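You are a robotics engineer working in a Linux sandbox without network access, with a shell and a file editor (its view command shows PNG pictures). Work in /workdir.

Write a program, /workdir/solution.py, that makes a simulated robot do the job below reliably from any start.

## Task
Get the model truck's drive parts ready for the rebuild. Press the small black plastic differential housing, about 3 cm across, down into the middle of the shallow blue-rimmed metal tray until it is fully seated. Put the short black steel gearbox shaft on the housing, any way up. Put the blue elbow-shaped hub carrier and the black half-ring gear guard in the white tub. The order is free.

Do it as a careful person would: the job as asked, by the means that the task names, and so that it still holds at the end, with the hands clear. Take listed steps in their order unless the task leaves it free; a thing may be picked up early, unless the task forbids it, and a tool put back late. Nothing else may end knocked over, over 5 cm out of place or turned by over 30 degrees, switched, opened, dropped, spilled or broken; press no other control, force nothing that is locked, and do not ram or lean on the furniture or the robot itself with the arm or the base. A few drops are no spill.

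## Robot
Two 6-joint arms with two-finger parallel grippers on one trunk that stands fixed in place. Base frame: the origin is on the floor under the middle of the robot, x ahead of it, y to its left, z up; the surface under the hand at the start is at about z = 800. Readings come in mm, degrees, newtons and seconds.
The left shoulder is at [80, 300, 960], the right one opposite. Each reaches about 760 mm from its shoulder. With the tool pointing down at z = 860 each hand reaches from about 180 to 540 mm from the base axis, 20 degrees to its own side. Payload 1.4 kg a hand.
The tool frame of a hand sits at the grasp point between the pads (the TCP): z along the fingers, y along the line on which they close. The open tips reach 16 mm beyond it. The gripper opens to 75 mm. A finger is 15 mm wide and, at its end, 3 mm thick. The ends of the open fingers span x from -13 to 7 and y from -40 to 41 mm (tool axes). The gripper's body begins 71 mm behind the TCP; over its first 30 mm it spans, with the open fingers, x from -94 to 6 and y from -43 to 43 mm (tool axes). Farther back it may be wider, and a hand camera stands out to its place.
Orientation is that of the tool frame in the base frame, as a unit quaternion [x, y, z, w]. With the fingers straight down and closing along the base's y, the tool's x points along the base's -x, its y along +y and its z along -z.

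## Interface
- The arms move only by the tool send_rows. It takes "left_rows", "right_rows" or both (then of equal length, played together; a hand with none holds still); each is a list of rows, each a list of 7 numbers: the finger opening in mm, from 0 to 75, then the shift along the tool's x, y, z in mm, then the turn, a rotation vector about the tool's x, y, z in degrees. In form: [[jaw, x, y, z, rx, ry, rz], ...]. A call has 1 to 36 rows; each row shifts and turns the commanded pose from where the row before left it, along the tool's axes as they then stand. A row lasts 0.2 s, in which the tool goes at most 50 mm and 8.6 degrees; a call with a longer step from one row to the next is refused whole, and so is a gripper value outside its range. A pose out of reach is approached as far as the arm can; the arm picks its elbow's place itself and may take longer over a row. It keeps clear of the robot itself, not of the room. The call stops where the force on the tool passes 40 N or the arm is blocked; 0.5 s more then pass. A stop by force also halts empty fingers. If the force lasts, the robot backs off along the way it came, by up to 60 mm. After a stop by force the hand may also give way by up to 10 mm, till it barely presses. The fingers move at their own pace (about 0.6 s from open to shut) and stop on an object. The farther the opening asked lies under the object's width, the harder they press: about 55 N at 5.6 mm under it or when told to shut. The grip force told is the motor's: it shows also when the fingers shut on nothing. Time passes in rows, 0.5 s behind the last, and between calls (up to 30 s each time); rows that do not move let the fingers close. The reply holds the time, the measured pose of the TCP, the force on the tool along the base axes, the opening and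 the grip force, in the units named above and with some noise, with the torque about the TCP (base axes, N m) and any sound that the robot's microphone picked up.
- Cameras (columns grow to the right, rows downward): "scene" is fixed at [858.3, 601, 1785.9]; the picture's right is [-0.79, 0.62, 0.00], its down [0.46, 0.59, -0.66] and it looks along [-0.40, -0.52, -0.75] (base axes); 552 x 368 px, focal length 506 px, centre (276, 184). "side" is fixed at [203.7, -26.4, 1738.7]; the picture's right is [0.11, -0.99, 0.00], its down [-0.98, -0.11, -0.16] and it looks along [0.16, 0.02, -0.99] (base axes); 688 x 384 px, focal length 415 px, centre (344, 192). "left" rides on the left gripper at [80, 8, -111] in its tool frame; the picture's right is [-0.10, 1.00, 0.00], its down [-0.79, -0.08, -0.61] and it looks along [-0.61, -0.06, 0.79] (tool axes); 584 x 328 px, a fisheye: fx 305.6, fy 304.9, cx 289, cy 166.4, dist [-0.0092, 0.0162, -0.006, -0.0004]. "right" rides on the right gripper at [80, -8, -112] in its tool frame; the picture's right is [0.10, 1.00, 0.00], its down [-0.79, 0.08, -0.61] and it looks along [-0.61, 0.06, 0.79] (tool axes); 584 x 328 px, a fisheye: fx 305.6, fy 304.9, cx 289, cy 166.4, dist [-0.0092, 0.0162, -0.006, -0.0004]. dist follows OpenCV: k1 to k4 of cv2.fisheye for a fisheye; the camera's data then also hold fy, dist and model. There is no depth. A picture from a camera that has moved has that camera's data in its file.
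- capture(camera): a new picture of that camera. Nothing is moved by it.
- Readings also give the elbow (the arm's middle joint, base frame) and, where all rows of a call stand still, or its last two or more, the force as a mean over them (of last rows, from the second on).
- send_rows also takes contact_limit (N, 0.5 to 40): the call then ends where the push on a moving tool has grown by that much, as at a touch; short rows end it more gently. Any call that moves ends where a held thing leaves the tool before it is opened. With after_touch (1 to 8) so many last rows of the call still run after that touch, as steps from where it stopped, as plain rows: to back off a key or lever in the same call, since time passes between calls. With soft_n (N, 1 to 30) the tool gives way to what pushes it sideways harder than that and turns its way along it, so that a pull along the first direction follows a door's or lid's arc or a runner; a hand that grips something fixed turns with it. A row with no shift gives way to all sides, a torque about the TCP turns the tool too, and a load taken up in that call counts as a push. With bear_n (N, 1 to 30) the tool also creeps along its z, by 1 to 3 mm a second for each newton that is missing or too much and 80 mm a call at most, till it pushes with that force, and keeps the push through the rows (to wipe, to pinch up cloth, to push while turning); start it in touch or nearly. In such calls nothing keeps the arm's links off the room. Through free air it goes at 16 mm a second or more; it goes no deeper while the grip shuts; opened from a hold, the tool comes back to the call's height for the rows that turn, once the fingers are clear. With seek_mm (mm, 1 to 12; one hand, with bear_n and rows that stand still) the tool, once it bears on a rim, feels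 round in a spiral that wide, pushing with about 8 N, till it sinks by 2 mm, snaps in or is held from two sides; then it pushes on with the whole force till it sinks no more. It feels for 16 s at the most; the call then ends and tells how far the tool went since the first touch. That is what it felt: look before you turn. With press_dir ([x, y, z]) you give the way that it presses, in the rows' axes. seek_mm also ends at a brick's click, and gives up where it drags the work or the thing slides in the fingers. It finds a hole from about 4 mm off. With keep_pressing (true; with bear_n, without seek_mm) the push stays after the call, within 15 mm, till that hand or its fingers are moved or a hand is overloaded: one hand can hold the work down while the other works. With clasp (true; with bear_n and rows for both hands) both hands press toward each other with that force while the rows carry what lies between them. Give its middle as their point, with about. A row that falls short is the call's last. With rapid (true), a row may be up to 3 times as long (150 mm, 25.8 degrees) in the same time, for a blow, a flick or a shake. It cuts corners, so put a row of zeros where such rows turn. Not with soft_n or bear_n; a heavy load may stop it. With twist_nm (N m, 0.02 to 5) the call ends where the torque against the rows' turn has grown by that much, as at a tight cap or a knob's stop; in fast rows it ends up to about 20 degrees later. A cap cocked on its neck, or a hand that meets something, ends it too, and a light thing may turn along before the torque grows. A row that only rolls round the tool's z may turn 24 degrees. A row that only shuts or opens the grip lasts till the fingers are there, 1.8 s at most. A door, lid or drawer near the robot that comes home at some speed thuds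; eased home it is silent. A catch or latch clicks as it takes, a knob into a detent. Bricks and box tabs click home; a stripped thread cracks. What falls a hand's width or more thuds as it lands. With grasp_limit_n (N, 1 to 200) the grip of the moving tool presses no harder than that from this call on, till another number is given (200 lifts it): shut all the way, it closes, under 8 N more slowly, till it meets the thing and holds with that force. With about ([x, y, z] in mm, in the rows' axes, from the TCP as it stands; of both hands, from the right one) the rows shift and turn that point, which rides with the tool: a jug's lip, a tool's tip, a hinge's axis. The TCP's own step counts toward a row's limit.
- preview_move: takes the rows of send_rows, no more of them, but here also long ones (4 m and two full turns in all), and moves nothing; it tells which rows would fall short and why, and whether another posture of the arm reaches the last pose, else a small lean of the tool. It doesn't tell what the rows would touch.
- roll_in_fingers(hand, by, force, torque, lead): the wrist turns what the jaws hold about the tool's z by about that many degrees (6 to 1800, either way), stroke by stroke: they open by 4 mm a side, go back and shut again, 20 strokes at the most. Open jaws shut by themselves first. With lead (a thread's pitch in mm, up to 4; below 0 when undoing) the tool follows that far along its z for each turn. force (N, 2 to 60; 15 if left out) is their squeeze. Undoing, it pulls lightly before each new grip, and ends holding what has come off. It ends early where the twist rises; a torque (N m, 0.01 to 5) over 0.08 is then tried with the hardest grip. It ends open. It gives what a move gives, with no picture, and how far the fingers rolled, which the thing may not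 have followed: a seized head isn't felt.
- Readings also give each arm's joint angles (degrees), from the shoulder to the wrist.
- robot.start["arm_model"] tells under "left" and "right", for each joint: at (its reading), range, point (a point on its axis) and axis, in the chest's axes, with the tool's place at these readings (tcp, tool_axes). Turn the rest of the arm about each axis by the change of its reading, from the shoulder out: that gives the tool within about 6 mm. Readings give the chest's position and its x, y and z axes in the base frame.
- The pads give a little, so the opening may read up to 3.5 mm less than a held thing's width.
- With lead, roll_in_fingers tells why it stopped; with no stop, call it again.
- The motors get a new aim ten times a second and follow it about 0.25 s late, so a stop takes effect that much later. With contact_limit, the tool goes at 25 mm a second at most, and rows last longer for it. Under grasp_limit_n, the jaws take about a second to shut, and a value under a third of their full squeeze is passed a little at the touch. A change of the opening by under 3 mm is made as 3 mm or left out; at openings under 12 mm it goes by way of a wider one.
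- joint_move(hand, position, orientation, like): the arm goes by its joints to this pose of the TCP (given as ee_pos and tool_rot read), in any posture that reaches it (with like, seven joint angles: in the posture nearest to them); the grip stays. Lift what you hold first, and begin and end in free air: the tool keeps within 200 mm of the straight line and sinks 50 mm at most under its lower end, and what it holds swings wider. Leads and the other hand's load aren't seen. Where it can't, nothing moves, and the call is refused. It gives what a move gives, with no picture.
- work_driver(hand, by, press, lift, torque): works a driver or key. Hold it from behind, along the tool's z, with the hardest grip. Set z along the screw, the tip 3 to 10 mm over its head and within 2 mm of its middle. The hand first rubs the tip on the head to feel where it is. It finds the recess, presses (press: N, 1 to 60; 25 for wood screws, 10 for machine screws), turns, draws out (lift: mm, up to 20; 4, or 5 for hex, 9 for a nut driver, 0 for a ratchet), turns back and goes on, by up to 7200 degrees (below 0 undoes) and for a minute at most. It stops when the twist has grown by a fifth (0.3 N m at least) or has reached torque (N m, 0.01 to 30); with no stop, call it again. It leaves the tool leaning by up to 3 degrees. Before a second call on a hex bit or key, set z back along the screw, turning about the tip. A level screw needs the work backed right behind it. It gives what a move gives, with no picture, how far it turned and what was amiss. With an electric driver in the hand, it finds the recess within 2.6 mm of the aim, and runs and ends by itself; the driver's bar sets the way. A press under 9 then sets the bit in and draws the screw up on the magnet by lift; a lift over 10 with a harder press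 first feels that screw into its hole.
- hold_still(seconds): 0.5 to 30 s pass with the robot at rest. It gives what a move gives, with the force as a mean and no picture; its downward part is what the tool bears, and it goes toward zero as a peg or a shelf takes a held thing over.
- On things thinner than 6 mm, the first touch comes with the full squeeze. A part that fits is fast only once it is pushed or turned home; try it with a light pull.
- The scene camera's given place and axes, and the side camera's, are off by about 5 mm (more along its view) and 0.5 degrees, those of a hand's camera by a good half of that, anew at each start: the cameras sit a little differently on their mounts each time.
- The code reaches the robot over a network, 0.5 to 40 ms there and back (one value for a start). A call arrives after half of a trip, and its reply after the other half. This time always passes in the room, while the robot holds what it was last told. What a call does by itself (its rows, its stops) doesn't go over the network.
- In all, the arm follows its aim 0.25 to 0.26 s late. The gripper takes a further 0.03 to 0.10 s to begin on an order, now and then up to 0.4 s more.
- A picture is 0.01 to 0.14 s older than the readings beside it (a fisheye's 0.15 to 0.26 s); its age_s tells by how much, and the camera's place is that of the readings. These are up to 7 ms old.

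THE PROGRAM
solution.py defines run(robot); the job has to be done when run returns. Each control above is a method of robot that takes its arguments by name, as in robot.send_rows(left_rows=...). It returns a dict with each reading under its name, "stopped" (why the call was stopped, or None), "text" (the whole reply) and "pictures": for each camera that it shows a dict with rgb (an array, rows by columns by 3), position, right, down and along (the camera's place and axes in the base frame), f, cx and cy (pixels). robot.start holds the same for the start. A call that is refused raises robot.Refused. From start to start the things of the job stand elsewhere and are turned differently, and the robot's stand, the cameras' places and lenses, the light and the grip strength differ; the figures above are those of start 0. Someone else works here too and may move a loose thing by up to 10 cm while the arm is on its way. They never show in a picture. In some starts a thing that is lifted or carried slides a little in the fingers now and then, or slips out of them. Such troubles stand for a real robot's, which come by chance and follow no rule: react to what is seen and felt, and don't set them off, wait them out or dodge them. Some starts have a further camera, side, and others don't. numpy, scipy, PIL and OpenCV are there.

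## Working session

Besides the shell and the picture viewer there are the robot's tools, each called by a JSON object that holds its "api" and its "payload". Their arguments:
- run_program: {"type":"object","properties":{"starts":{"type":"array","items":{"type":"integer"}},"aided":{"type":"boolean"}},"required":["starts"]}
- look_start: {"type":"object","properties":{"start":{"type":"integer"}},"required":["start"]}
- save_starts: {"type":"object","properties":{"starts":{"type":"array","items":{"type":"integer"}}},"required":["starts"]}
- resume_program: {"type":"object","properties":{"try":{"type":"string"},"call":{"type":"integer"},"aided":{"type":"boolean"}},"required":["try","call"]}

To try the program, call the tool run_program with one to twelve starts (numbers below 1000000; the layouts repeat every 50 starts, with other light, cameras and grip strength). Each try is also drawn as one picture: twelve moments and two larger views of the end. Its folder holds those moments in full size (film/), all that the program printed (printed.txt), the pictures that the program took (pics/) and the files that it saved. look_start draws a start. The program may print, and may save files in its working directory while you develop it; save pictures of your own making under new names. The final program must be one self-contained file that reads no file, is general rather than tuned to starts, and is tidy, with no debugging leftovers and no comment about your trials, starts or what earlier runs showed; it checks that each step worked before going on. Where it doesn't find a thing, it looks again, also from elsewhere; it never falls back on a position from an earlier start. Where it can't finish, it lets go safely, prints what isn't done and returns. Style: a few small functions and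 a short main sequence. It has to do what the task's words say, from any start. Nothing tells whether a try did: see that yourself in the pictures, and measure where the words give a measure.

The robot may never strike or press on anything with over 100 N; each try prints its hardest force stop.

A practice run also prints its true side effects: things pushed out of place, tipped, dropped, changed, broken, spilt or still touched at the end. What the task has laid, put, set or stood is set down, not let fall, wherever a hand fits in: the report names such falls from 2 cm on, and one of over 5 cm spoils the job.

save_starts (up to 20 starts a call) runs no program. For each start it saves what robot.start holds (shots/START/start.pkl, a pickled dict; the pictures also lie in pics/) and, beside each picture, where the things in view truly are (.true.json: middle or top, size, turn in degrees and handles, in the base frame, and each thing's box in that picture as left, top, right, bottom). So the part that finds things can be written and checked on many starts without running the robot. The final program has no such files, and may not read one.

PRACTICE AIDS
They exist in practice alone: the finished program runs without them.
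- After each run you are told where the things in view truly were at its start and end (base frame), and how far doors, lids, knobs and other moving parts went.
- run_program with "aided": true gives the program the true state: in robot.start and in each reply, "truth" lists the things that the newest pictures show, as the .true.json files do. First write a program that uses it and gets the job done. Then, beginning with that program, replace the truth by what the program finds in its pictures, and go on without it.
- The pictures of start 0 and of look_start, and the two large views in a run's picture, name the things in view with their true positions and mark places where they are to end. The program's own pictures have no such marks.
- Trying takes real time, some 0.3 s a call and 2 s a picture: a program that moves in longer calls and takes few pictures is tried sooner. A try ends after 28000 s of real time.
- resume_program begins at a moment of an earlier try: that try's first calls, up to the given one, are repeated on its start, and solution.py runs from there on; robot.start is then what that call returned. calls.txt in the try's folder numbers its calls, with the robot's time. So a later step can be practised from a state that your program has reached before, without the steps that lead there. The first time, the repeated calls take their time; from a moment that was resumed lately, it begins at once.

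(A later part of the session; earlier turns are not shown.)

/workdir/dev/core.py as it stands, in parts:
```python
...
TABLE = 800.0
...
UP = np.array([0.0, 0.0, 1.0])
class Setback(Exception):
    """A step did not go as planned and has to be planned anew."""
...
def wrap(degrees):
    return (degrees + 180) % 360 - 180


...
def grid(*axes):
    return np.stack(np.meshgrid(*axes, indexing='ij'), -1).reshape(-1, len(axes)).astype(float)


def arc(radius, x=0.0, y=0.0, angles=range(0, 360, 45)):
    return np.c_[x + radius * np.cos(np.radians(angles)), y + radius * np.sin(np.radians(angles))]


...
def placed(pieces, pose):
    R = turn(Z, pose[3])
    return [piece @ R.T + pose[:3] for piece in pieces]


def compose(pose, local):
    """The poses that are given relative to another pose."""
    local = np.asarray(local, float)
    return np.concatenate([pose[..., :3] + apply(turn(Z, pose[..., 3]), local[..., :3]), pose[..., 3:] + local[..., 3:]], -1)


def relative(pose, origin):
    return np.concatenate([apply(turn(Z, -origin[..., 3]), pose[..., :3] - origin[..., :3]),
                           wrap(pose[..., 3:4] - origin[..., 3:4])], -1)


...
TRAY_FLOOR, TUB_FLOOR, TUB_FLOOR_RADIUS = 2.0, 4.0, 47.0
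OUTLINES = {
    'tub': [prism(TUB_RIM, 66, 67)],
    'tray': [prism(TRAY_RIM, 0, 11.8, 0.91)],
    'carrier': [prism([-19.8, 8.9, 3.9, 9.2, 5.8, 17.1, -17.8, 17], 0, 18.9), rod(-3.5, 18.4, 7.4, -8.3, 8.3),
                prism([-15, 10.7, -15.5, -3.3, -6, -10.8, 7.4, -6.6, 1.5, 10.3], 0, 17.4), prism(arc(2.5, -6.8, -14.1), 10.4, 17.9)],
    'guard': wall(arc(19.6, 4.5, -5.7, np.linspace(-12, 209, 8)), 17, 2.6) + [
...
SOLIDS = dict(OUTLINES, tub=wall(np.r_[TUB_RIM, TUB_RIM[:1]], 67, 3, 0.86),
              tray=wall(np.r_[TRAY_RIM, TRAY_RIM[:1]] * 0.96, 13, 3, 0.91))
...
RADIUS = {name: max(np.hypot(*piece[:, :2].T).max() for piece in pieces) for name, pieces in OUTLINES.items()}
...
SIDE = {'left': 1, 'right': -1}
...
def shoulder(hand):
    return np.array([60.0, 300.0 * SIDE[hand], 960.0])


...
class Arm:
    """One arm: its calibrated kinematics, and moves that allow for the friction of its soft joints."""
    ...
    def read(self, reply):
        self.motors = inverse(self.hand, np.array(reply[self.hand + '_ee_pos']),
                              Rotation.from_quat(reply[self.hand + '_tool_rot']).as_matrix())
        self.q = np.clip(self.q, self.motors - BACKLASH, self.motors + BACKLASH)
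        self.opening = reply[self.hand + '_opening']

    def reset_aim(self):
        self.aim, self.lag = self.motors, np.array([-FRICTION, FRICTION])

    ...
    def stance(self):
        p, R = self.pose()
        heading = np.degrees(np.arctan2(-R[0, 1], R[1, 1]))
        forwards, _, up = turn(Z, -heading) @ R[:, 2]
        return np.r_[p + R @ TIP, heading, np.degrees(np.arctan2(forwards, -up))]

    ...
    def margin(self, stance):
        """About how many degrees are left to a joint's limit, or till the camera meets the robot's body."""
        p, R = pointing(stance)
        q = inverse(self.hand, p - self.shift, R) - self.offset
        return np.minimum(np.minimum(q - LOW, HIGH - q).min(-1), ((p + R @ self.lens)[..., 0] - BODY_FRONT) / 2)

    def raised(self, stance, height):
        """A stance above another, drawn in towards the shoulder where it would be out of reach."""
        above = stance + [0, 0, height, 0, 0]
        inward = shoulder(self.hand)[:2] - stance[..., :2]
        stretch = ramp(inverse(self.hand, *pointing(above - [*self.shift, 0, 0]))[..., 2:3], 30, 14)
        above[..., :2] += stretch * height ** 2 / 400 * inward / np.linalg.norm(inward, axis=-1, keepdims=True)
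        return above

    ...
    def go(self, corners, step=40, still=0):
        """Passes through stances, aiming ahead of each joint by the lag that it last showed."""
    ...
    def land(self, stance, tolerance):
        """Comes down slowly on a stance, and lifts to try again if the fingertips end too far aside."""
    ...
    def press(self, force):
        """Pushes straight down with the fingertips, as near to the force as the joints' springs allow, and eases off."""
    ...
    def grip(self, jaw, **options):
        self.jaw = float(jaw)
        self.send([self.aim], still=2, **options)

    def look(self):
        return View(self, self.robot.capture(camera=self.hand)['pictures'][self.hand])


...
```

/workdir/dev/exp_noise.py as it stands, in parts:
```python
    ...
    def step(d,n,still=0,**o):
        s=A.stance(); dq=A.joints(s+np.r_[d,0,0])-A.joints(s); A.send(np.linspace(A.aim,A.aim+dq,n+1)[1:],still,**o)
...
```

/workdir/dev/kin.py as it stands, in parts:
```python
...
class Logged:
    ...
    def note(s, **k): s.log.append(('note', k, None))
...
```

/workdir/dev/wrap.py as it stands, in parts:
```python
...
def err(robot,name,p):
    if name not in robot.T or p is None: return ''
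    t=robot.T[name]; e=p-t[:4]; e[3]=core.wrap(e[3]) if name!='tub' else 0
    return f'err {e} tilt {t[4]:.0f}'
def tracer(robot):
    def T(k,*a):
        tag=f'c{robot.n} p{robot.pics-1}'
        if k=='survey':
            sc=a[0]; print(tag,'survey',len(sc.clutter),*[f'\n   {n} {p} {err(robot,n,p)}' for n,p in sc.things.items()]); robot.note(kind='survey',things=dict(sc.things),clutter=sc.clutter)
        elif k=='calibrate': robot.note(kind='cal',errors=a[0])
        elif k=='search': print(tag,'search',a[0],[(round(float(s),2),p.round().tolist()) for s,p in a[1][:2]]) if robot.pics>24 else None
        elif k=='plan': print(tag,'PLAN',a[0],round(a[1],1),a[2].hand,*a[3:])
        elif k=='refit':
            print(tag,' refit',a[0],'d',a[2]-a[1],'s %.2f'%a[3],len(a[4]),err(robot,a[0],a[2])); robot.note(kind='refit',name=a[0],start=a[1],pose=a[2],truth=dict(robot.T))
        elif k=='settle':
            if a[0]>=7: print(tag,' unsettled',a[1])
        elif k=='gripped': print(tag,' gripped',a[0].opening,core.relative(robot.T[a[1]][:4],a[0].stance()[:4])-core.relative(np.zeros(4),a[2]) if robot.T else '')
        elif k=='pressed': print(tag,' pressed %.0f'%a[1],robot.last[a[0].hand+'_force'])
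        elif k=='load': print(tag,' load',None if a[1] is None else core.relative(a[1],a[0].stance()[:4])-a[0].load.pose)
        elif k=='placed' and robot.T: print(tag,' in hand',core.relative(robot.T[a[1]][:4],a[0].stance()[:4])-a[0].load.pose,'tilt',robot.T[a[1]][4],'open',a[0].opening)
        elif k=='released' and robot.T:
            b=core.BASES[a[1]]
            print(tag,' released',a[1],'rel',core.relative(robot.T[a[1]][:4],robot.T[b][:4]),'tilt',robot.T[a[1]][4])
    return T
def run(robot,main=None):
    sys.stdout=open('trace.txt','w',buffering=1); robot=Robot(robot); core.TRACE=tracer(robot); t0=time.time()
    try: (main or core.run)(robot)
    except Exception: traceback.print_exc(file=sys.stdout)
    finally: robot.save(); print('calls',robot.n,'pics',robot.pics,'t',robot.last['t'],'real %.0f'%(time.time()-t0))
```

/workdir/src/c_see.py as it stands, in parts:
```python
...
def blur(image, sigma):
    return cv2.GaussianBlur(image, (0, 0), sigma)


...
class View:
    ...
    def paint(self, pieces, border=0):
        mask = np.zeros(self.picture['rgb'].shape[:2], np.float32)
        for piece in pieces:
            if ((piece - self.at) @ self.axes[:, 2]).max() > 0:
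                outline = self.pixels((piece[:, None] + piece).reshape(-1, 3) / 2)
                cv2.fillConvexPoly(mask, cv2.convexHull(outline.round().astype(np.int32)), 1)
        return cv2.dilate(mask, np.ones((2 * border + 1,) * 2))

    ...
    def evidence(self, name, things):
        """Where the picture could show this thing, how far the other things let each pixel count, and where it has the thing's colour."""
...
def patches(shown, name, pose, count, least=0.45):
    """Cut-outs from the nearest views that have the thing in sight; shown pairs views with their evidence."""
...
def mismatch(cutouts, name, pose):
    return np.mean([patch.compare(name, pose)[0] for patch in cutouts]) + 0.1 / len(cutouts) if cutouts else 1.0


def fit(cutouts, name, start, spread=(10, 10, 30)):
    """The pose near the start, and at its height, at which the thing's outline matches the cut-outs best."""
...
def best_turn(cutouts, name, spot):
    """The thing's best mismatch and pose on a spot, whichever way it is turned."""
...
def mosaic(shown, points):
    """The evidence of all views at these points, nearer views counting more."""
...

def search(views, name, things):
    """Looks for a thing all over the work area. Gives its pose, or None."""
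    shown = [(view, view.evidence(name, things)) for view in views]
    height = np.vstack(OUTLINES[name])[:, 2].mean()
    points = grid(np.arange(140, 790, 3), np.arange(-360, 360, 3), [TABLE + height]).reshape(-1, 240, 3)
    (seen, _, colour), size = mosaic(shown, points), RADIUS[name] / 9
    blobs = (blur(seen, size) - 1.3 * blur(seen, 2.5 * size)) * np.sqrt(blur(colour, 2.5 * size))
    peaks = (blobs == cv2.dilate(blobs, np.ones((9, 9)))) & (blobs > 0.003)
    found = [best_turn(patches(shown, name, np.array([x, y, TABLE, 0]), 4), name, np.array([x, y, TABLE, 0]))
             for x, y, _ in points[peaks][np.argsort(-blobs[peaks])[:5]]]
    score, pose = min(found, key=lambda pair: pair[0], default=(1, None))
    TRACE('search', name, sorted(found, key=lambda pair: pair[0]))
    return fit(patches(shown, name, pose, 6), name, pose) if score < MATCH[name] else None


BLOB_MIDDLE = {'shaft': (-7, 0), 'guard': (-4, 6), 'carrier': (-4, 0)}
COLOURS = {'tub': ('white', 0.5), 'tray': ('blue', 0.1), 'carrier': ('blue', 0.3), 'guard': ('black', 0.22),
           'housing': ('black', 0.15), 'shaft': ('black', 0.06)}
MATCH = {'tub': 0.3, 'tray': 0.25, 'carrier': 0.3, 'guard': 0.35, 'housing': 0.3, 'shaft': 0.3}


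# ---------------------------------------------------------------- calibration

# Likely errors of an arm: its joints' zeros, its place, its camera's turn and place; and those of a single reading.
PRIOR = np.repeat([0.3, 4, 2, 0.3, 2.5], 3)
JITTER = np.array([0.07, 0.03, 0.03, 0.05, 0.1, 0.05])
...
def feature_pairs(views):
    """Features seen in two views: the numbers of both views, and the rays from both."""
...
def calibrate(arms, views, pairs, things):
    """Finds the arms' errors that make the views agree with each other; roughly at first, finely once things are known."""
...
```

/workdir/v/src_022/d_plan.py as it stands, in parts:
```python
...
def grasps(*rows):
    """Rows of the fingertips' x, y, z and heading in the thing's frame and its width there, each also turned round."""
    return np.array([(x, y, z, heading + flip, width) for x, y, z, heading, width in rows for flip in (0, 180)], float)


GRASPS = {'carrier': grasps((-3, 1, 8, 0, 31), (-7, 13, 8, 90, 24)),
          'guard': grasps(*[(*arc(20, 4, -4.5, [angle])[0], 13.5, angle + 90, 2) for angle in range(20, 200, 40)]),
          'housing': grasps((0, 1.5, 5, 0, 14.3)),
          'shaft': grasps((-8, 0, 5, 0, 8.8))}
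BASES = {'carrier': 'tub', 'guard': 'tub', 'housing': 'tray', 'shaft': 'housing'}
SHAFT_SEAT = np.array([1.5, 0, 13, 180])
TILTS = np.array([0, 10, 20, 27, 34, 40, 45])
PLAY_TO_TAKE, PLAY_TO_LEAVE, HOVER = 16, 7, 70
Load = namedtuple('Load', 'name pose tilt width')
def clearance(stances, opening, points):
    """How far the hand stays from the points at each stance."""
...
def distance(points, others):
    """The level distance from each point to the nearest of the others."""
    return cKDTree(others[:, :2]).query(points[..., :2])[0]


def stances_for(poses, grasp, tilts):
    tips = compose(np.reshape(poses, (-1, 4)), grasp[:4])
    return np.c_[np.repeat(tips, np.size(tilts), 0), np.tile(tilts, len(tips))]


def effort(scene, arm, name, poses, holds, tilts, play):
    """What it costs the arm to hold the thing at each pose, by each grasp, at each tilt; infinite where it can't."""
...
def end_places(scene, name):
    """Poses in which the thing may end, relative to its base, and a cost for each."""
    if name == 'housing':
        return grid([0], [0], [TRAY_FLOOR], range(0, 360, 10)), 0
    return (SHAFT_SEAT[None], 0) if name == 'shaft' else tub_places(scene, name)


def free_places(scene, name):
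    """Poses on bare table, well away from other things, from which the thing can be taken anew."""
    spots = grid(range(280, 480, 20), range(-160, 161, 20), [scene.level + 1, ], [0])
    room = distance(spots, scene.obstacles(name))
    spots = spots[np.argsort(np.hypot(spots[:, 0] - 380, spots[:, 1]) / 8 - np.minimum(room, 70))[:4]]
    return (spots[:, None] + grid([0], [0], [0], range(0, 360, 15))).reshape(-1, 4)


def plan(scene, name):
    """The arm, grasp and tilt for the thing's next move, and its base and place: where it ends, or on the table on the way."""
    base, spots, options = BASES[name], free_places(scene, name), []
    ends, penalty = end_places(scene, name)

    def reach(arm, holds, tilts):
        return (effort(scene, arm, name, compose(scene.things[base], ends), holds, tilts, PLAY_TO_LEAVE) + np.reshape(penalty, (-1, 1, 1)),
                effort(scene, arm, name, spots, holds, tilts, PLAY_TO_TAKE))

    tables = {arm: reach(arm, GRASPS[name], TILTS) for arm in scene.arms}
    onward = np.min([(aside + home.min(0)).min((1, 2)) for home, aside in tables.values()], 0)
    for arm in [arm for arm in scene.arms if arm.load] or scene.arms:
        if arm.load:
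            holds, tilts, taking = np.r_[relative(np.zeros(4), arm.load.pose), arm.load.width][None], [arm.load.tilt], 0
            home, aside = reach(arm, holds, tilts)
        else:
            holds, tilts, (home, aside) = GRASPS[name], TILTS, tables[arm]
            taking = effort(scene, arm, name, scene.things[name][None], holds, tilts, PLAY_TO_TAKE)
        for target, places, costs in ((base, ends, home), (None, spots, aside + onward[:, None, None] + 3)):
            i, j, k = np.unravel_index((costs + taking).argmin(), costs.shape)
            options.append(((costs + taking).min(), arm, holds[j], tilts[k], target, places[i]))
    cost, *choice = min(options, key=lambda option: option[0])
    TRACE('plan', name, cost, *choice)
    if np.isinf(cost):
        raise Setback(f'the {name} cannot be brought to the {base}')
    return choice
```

```bash
cd /workdir; python3 - <<'EOF'
s=open('src/c_see.py').read()
i=s.index("def search("); j=s.index("BLOB_MIDDLE =")
s=s[:i]+'''def search(views, name, things):
    """Looks for a thing all over the work area. Gives its pose, or None."""
    shown = [(view, view.evidence(name, things)) for view in views]
    height = np.vstack(OUTLINES[name])[:, 2].mean()
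    points = grid(np.arange(140, 790, 3), np.arange(-360, 360, 3), [TABLE + height]).reshape(-1, 240, 3)
    (seen, _, colour), size = mosaic(shown, points), RADIUS[name] / 9
    blobs = (blur(seen, size) - 1.3 * blur(seen, 2.5 * size)) * np.sqrt(blur(colour, 2.5 * size))
    peaks = (blobs == cv2.dilate(blobs, np.ones((9, 9)))) & (blobs > 0.003) & (np.abs(points[..., 1]) < 340)
    score, pose = MATCH[name], None
    for spot in [np.array([x, y, TABLE, 0]) for x, y, _ in points[peaks][np.argsort(-blobs[peaks])[:8]]]:
        if score > 0.15:
            score, pose = min((score, pose), best_turn(patches(shown, name, spot, 4), name, spot), key=lambda pair: pair[0])
    TRACE('search', name, score, pose)
    return pose if pose is None else fit(patches(shown, name, pose, 6), name, pose)


def refit(views, name, start, things):
    """The pose near the start that the views give a thing, and how badly the last of them matches; None if it is out of sight."""
    cutouts = [patches([(view, view.evidence(name, things))], name, start, 1, 0.25) for view in views]
    pose = fit(sum(cutouts, []), name, start, (5, 5, 15))
    TRACE('refit', name, start, pose, mismatch(cutouts[-1], name, pose), len(views))
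    return pose, mismatch(cutouts[-1], name, pose) if cutouts[-1] else None


'''+s[j:]
open('src/c_see.py','w').write(s)

s=open('src/d_plan.py').read()
s=s.replace("'guard': grasps(*[(*arc(20, 4, -4.5, [angle])[0], 13.5, angle + 90, 2) for angle in range(20, 200, 40)]),","'guard': grasps(*[(*arc(19.6, 4.5, -5.7, [angle])[0], 13, angle + 90, 4) for angle in range(20, 200, 40)]),")
s=s.replace("SHAFT_SEAT = np.array([1.5, 0, 13, 180])","SHAFT_SEAT = np.array([4, -0.5, 12.5, 180])")
s=s.replace("PLAY_TO_TAKE, PLAY_TO_LEAVE, HOVER = 16, 7, 70","PLAY_TO_TAKE, PLAY_TO_LEAVE, HOVER = 16, 8, 70")
s=s.replace("[scene.level + 1, ]","[TABLE]")
i=s.index("def plan(")
s=s[:i]+'''def plan(scene, name, aside_only=False):
    """The arm, grasp and tilt for the thing's next move, and its base and place: where it ends, or on the table on the way."""
    base, spots, options = BASES[name], free_places(scene, name), []
    ends, penalty = end_places(scene, name)

    def reach(arm, holds, tilts):
        aside = effort(scene, arm, name, spots, holds, tilts, PLAY_TO_TAKE)
        if aside_only:
            return aside + np.inf, aside
        home = effort(scene, arm, name, compose(scene.things[base], ends), holds, tilts, PLAY_TO_LEAVE)
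        return home + np.reshape(penalty, (-1, 1, 1)), aside

    tables = {arm: reach(arm, GRASPS[name], TILTS) for arm in scene.arms}
    onward = np.min([(aside + (0 if aside_only else home.min(0))).min((1, 2)) for home, aside in tables.values()], 0)
    for arm in [arm for arm in scene.arms if arm.load] or scene.arms:
        if arm.load:
            holds, tilts, taking = np.r_[relative(np.zeros(4), arm.load.pose), arm.load.width][None], [arm.load.tilt], 0
            home, aside = reach(arm, holds, tilts)
        else:
            holds, tilts, (home, aside) = GRASPS[name], TILTS, tables[arm]
            taking = effort(scene, arm, name, scene.things[name][None], holds, tilts, PLAY_TO_TAKE)
            taking += [[3 * scene.failures[arm.hand, *grasp]] for grasp in holds]
        for target, places, costs in ((base, ends, home), (None, spots, aside + onward[:, None, None] + 3)):
            i, j, k = np.unravel_index((costs + taking).argmin(), costs.shape)
            options.append(((costs + taking).min(), arm, holds[j], tilts[k], target, places[i]))
    cost, *choice = min(options, key=lambda option: option[0])
    TRACE('plan', name, cost, *choice)
    if np.isinf(cost):
        raise Setback(f'the {name} cannot be brought to the {base}')
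    return choice


def vantage(arm, spot):
    """The stance from which the arm's camera looks down on a spot most steeply."""
    x, y = spot[:2] - shoulder(arm.hand)[:2]
    above = np.r_[spot[:2], TABLE + 105, np.degrees(np.arctan2(y, x))]
    stances = np.array([[*compose(above, [-back, 0, 0, 0]), tilt]
                        for tilt, back in ((0, 13), (10, 32), (18, 50), (25, 70), (30, 90), (30, 130), (30, 200))])
    return stances[np.argmax(np.minimum(arm.margin(stances), 4))]
'''
open('src/d_plan.py','w').write(s)
EOF
cat > src/e_job.py <<'EOF'


# ---------------------------------------------------------------- finding things

# Stances of the left hand; the right hand's are their mirror images.
PARKED = np.array([290, 390, 940, 20, 0])
SURVEY = np.array([(330, 230, 967, -30, 0), (230, 100, 957, -50, -5), (300, -10, 937, -15, 5), (420, -40, 937, 10, 20),
                   (500, 40, 937, -40, 20), (480, 160, 947, -90, 10), (380, 130, 917, -130, 5), (350, 50, 910, -75, 25),
                   (430, 80, 910, -25, 35), (400, 100, 910, 40, 10), (450, 150, 927, 0, 10), (300, 150, 910, 10, 20)])


def mirrored(arm, stance):
    return stance * [1, SIDE[arm.hand], 1, SIDE[arm.hand], 1]


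class Scene:
    """The arms, and what is known about the table."""

    def __init__(self, robot):
        self.arms = [Arm(robot, hand) for hand in SIDE]
        self.things, self.stowed, self.clutter = {}, {}, np.zeros((0, 3))
        self.pressed, self.failures = False, Counter()

    def obstacles(self, name=None):
        pieces = [placed(SOLIDS[other], pose) for other, pose in self.things.items() if other != name]
        if 'tub' in self.things:
            pieces += [placed(SOLIDS[other], compose(self.things['tub'], pose)) for other, pose in self.stowed.items()]
        return np.vstack([self.clutter, *map(edge_points, pieces)])

    def missing(self):
        held = [arm.load.name for arm in self.arms if arm.load]
        return [name for name in OUTLINES if name not in [*self.things, *self.stowed, *held]]

    def in_tray(self, name):
        return 'tray' in self.things and (np.abs(relative(self.things[name], self.things['tray'])[:2]) < [34, 24]).all()


def glide(scene, arm, stance):
    """Takes the hand to a stance by the lowest way that clears everything."""
    start, points = arm.stance(), scene.obstacles()
    for height in range(int(TABLE + 45), 950, 15):
        corners = [arm.raised(end, max(height - end[2], 0)) for end in (start, stance)]
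        route = arm.route(corners)
        route = route[route[:, 2] > height - 3]
        under = points[distance(points, route) < 55] if len(route) else points[:0]
        if clearance(route, 40, points).min(initial=50) > 18 and under[:, 2].max(initial=0) < route[:, 2].min(initial=height) - 28:
            break
    arm.go([*corners, stance], still=2)


def park(scene, arm):
    if np.linalg.norm((arm.stance() - mirrored(arm, PARKED))[:3]) > 30:
        glide(scene, arm, mirrored(arm, PARKED))


def travel(scene, arm, stance):
    park(scene, scene.arms[arm is scene.arms[0]])
    glide(scene, arm, stance)


def look_from(scene, arm, stance):
    travel(scene, arm, stance)
    return arm.look()


def find_missing(scene, views):
    for name in scene.missing():
        pose = search(views, name, scene.things)
        if pose is not None:
            scene.things[name] = pose
            pose[2] += TRAY_FLOOR * (name != 'tray' and scene.in_tray(name))


def map_clutter(scene, views, points):
    """Notes what else covers the table, and the points that rise above it there."""
    shown = [(view, view.evidence('clutter', scene.things)) for view in views]
    cells = grid(range(150, 830, 8), range(-420, 420, 8), [TABLE])
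    cells = cells[mosaic(shown, cells[None])[0][0] > 0.7] + 6 * UP
    points = points[(points[:, 2] > TABLE + 12) & (points[:, 2] < TABLE + 200) & (points[:, 0] > 450)]
    points = points[(distance(points, cells) < 6) & (cKDTree(points).query(points, 3)[0][:, 2] < 12)]
    known = scene.obstacles()
    scene.clutter = np.vstack([part[distance(part, known) > 10] for part in (cells, points)])


def survey(scene):
    """Looks over the table with both hands, calibrates the arms, and finds the things."""
    views = [look_from(scene, arm, mirrored(arm, stance)) for arm in scene.arms for stance in SURVEY]
    pairs = feature_pairs(views)
    for _ in range(2):
        points, scene.things = calibrate(scene.arms, views, pairs, scene.things), {}
        find_missing(scene, views)
    map_clutter(scene, views, points)
    TRACE('survey', scene)


def look_again(scene, names):
    """Looks from more and more places till it has found the things. Gives those that stay missing."""
    views, arms = [], sorted(scene.arms, key=lambda arm: -arm.stance()[0])
    for arm, stances in zip(arms + arms[::-1], [SURVEY[[2, 3, 5, 7, 10]]] * 2 + [SURVEY[[1, 4, 6, 9, 11]]] * 2):
        if set(names) & set(scene.missing()):
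            views += [look_from(scene, arm, mirrored(arm, stance)) for stance in stances]
            find_missing(scene, views)
    return [name for name in names if name in scene.missing()]


def locate(scene, name, views):
    """Corrects a thing's pose by new pictures. What lies in the tray goes with the tray."""
    old, moved = scene.things[name], [other for other in scene.things if other == name or name == 'tray' and scene.in_tray(other)]
    new, badness = refit(views, name, old, scene.things)
    if badness is None:
        return
    poses = {other: compose(new, relative(scene.things.pop(other), old)) for other in moved}
    if badness > 0.6 or np.linalg.norm((new - old)[:2]) > 10:
        raise Setback(f'the {name} is not where it was')
    scene.things.update(poses)


def inspect(scene, arm, name):
    """Looks down on a thing with this hand and then the other, and corrects its pose."""
    arms = sorted(scene.arms, key=lambda other: other is not arm)
    views = [look_from(scene, other, vantage(other, scene.things[name])) for other in arms]
    locate(scene, name, views)
    return views


# ---------------------------------------------------------------- the job

GRIP_FORCE, PRESS_FORCE = 14, 28
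STAGES = (HOVER, 30, 18, 10)


def approach(scene, arm, guide, target, heights, tolerance):
    """Comes down on a stance in stages; at each, a look at the guiding thing corrects the target."""
    views = []
    travel(scene, arm, arm.raised(target(), heights[0] + 15))
    for height in heights:
        arm.go(arm.raised(target(), height), step=max(height / 8, 1), still=1)
        if guide:
            views.append(arm.look())
            locate(scene, guide, views[-2:])
    arm.go(arm.raised(target(), 10), step=8) if heights[-1] > 10 else None
    arm.land(target(), tolerance)


def let_go(arm, width):
    bottom, arm.load = arm.stance(), None
    arm.grip(width + PLAY_TO_LEAVE)
    arm.go(arm.raised(bottom, 20), step=2.5)


def pick(scene, arm, name, grasp, tilt):
    arm.jaw, delicate = grasp[4] + PLAY_TO_TAKE, BASES[name] != 'tub'
    scene.failures[arm.hand, *grasp] += 1
    approach(scene, arm, 'tray' if scene.in_tray(name) else name, lambda: stances_for(scene.things[name], grasp, tilt)[0],
             STAGES if delicate else STAGES[:2], 2.5)
    ahead, _, above, _ = relative(arm.stance()[:4], compose(scene.things.pop(name), grasp[:4]))
    arm.grip(0, grasp_limit_n=GRIP_FORCE)
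    TRACE('gripped', arm, name, grasp, ahead, above)
    if arm.opening < 1.5 or abs(arm.opening - grasp[4]) > 4:
        let_go(arm, grasp[4] + 8)
        raise Setback(f'missed the {name}')
    arm.load = Load(name, relative(np.zeros(4), grasp[:4]) - [ahead, 0, above, 0], tilt, grasp[4])
    arm.go(arm.raised(arm.stance(), 30), step=8, still=1)
    TRACE('lifted', arm, arm.look())
    scene.failures[arm.hand, *grasp] -= 1


def place(scene, arm, base, pose):
    """Sets the load down at a pose that is given relative to a base, or to the room if there is none."""
    load = arm.load

    def end():
        return compose(scene.things[base], pose) if base else pose

    def target():
        return stances_for(end(), relative(np.zeros(4), load.pose), load.tilt)[0] - [0, 0, base != 'housing', 0, 0]

    if base == 'tub':
        locate(scene, base, [look_from(scene, arm, vantage(arm, scene.things[base]))])
        approach(scene, arm, base, target, [95 - pose[2]], 4)
    else:
        approach(scene, arm, 'tray' if base == 'housing' else base, target, STAGES if base else STAGES[1:2], 1.3 if base else 5)
    TRACE('placed', arm, load.name)
    if base == 'tray':
        arm.go(arm.stance() - [0, 0, 3, 0, 0], step=1)
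        arm.press(PRESS_FORCE)
    scene.pressed = base == 'tray' or scene.pressed and load.name != 'housing'
    scene.things[load.name] = compose(arm.stance()[:4], load.pose) * [1, 1, 0, 1] + [0, 0, end()[2], 0]
    let_go(arm, load.width)
    if base == 'tub':
        scene.stowed[load.name] = relative(scene.things.pop(load.name), scene.things[base]) * [1, 1, 0, 1] + [0, 0, TUB_FLOOR, 0]
        arm.go(arm.raised(arm.stance(), 70), step=15)
    arm.jaw = 75.0
    TRACE('released', arm, load.name)


def check_tub(scene, arm, name):
    """The thing's colour has to show in the tub; if the wall hides it, it must not be anywhere else."""
    views, seen = inspect(scene, arm, 'tub'), 0
    for view in views:
        mouth = 1 - cv2.dilate(1 - view.paint(placed(OUTLINES['tub'], scene.things['tub'])), np.ones((9, 9)))
        seen += (mouth * view.free * view.maps[COLOURS[name][0]]).sum()
    TRACE('in tub', name, seen)
    if seen < 40:
        pose = scene.stowed.pop(name)
        if look_again(scene, [name]):
            scene.stowed[name] = pose


def check_housing(scene, arm):
    locate(scene, 'housing', inspect(scene, arm, 'tray'))


def check_shaft(scene, arm):
    views = inspect(scene, arm, 'tray')
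    TRACE('shaft', views)


def is_done(scene, name, tolerance=2.5):
    if BASES[name] == 'tub':
        return name in scene.stowed
    if name not in scene.things or BASES[name] not in scene.things:
        return False
    x, y, z, _ = relative(scene.things[name], scene.things[BASES[name]])
    return scene.pressed and np.hypot(x, y) < tolerance if name == 'housing' else z > 5


def advance(scene, name):
    """Brings the thing one move nearer to its place, and checks how it has come to lie."""
    lost = look_again(scene, (name, BASES[name]))
    if lost:
        raise Setback('cannot see the ' + ' or the '.join(lost))
    arm, grasp, tilt, base, pose = plan(scene, name)
    if not arm.load:
        pick(scene, arm, name, grasp, tilt)
    place(scene, arm, base, pose)
    if base == 'tub':
        check_tub(scene, arm, name)
    elif base == 'tray':
        check_housing(scene, arm)
    elif base == 'housing':
        check_shaft(scene, arm)


def recover(scene):
    """After a stop, lifts a low hand into free air, where its aim can be known again, and notes what has slipped out."""
    for arm in scene.arms:
        if arm.load and arm.opening < 1.5:
            arm.load = None
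        if arm.stance()[2] < TABLE + 100:
            arm.go(arm.raised(arm.stance(), 50), step=10, still=2)
            arm.reset_aim()


def attempt(scene, step, *details):
    try:
        step(scene, *details)
    except Stopped as stop:
        print(stop)
        recover(scene)
    except Setback as setback:
        print(setback)


def run(robot):
    scene = Scene(robot)
    survey(scene)
    for name in ('guard', 'carrier', 'housing', 'shaft'):
        for _ in range(5):
            if not is_done(scene, name):
                attempt(scene, advance, name)
    for arm in scene.arms:
        park(scene, arm)
EOF
python3 - <<'EOF'
s=open('/workdir/dev/wrap.py').read()
i=s.index("def tracer("); j=s.index("def run(")
s=s[:i]+'''def tracer(robot):
    def T(k,*a):
        tag=f'c{robot.n} p{robot.pics-1}'
        if k=='survey':
            sc=robot.scene=a[0]; print(tag,'survey',*[f'{n} {(p-robot.T[n][:4])[:2] if robot.T else p}' for n,p in sc.things.items()]); robot.note(kind='survey',things=dict(sc.things),clutter=sc.clutter)
        elif k=='calibrate': robot.note(kind='cal',errors=a[0])
        elif k=='search': print(tag,'search',a[0],'%.2f'%a[1],a[2],err(robot,a[0],a[2])) if robot.pics>24 or a[1]>.2 else None
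        elif k=='plan': print(tag,'PLAN',a[0],round(a[1],1),a[2].hand,*a[3:])
        elif k=='refit':
            print(tag,' refit',a[0],'s %.2f'%a[3],err(robot,a[0],a[2])); robot.note(kind='refit',name=a[0],start=a[1],pose=a[2],truth=dict(robot.T),things=dict(robot.scene.things))
        elif k=='land': print(tag,' land',np.array(a))
        elif k=='gripped': print(tag,' gripped',a[0].opening,np.array(a[3:]),inhand(robot,a[0],a[1],core.relative(np.zeros(4),a[2])-[a[3],0,a[4],0]))
        elif k=='pressed': print(tag,' pressed %.0f'%a[1],robot.last[a[0].hand+'_force'])
        elif k=='lifted': robot.note(kind='lifted',load=tuple(a[0].load)); print(tag,' lifted',a[0].opening,inhand(robot,a[0],a[0].load.name,a[0].load.pose))
        elif k=='placed': robot.note(kind='placed',load=tuple(a[0].load),stance=a[0].stance()); print(tag,' placed',a[0].opening,inhand(robot,a[0],a[1],a[0].load.pose))
        elif k=='released' and robot.T:
            b=core.BASES[a[1]]; robot.note(kind='released',name=a[1],truth=dict(robot.T))
            print(tag,' released',a[1],'rel',core.relative(robot.T[a[1]][:4],robot.T[b][:4]),'tilt',robot.T[a[1]][4])
        elif k=='shaft': robot.note(kind='shaft',things=dict(robot.scene.things))
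        else: print(tag,' ',k,*a)
    return T
def inhand(robot,arm,name,pose):
    if name not in robot.T: return ''
    e=core.relative(robot.T[name][:4],arm.stance()[:4])-pose; e[3]=core.wrap(e[3]); return f'{e} tilt {robot.T[name][4]:.0f}'
'''+s[j:]
open('/workdir/dev/wrap.py','w').write(s)
s=open('/workdir/dev/rep.py').read()
s=s.replace("cal[0]","cal[-1]")
open('/workdir/dev/rep.py','w').write(s)
EOF
cat dev/t_plan.py; echo "import sys; sys.path.insert(0,'/workdir/dev'); from wrap import run" > solution.py; python3 -c "
import sys; sys.path.insert(0,'dev'); import wrap"
```

```text
import sys; sys.path.insert(0,'/workdir/dev')
from t_find import *
from lib_dev import load
import json,glob
def tr(k,*a):
    if k=='plan': P.append(a)
core.TRACE=tr; P=[]
class Sc:
    level=800
    def obstacles(s,name):
        th={**s.things,**{n:compose(s.things['tub'],p) for n,p in s.stowed.items()}}
        return np.vstack([edge_points(placed(SOLIDS[n],p)) for n,p in th.items() if n!=name])
order=sys.argv[2].split(',') if len(sys.argv)>2 else ('guard','carrier','housing','shaft')
for n in eval(sys.argv[1]):
    st,_=load(n); r=R(); r.start=st
    T=truth({'truth':[t for f in glob.glob(f'shots/{n}/pics/*.true.json') for t in json.load(open(f))['things']]})
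    if len(T)<6: print(n,'missing',set(OUTLINES)-set(T)); continue
    sc=Sc(); sc.arms=[Arm(r,h) for h in SIDE]; sc.things=T; sc.stowed={}; s=f'{n:2d} '; t0=time.time()
    for name in order:
        s+='|'+name[:2]
        for i in range(3):
            try: arm,g,t,base,pl=plan(sc,name)
            except Setback: s+=' FAIL'; break
            s+=' %s%d c%.0f'%(arm.hand[0],t,P[-1][1])
            if base is None: T[name]=pl; continue
            if base=='tub':
                gap=clearance(stances_for(compose(T['tub'],pl),g,t),g[4]+7,sc.obstacles(name))[0]
                sc.stowed[name]=pl*[1,1,0,1]+[0,0,7,0]; del T[name]; s+=' z%d g%.0f w%d'%(pl[2]-7,gap,g[4])
            else: T[name]=compose(T[base],pl)
            break
    print(s,'%.0fs'%(time.time()-t0),flush=True)
```

```bash
cd /workdir; ls; wc -l src/*.py dev/*.py
```

```text
dev
lib_dev.py
pics
runs
shots
solution.py
src
start0
v
   130 src/a_base.py
   203 src/b_arm.py
   299 src/c_see.py
   129 src/d_plan.py
   273 src/e_job.py
    14 dev/aims.py
    62 dev/ba.py
    13 dev/back.py
     2 dev/build.py
    67 dev/cal1.py
    19 dev/cal2.py
    44 dev/calfit.py
    10 dev/calls.py
    21 dev/cam.py
    38 dev/carve.py
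  1034 dev/core.py
    18 dev/crops.py
    22 dev/data.py
    37 dev/ex.py
    29 dev/exact.py
    25 dev/exp_noise.py
    40 dev/exp_shaft.py
    30 dev/handfit.py
    45 dev/handfit2.py
    17 dev/joints.py
    86 dev/kin.py
    49 dev/learn.py
    45 dev/learn2.py
     8 dev/lib_dev.py
    25 dev/marks.py
    11 dev/mont.py
   130 dev/motion.py
    11 dev/ortho1.py
    14 dev/ortho2.py
    15 dev/refits.py
    32 dev/rep.py
     9 dev/resid.py
    25 dev/ring.py
    34 dev/sag.py
   117 dev/see.py
    24 dev/sets.py
    43 dev/sfm1.py
    54 dev/sfm2.py
    44 dev/sfm3.py
    34 dev/sfm4.py
    17 dev/survey_exp.py
    10 dev/t_cal.py
    17 dev/t_cloud.py
    15 dev/t_dbg.py
    17 dev/t_false.py
    41 dev/t_find.py
     5 dev/t_find2.py
    17 dev/t_noise.py
    31 dev/t_plan.py
    27 dev/t_tips.py
    13 dev/t_tub.py
    23 dev/tubv.py
    25 dev/vox.py
    59 dev/wrap.py
  3748 total
```

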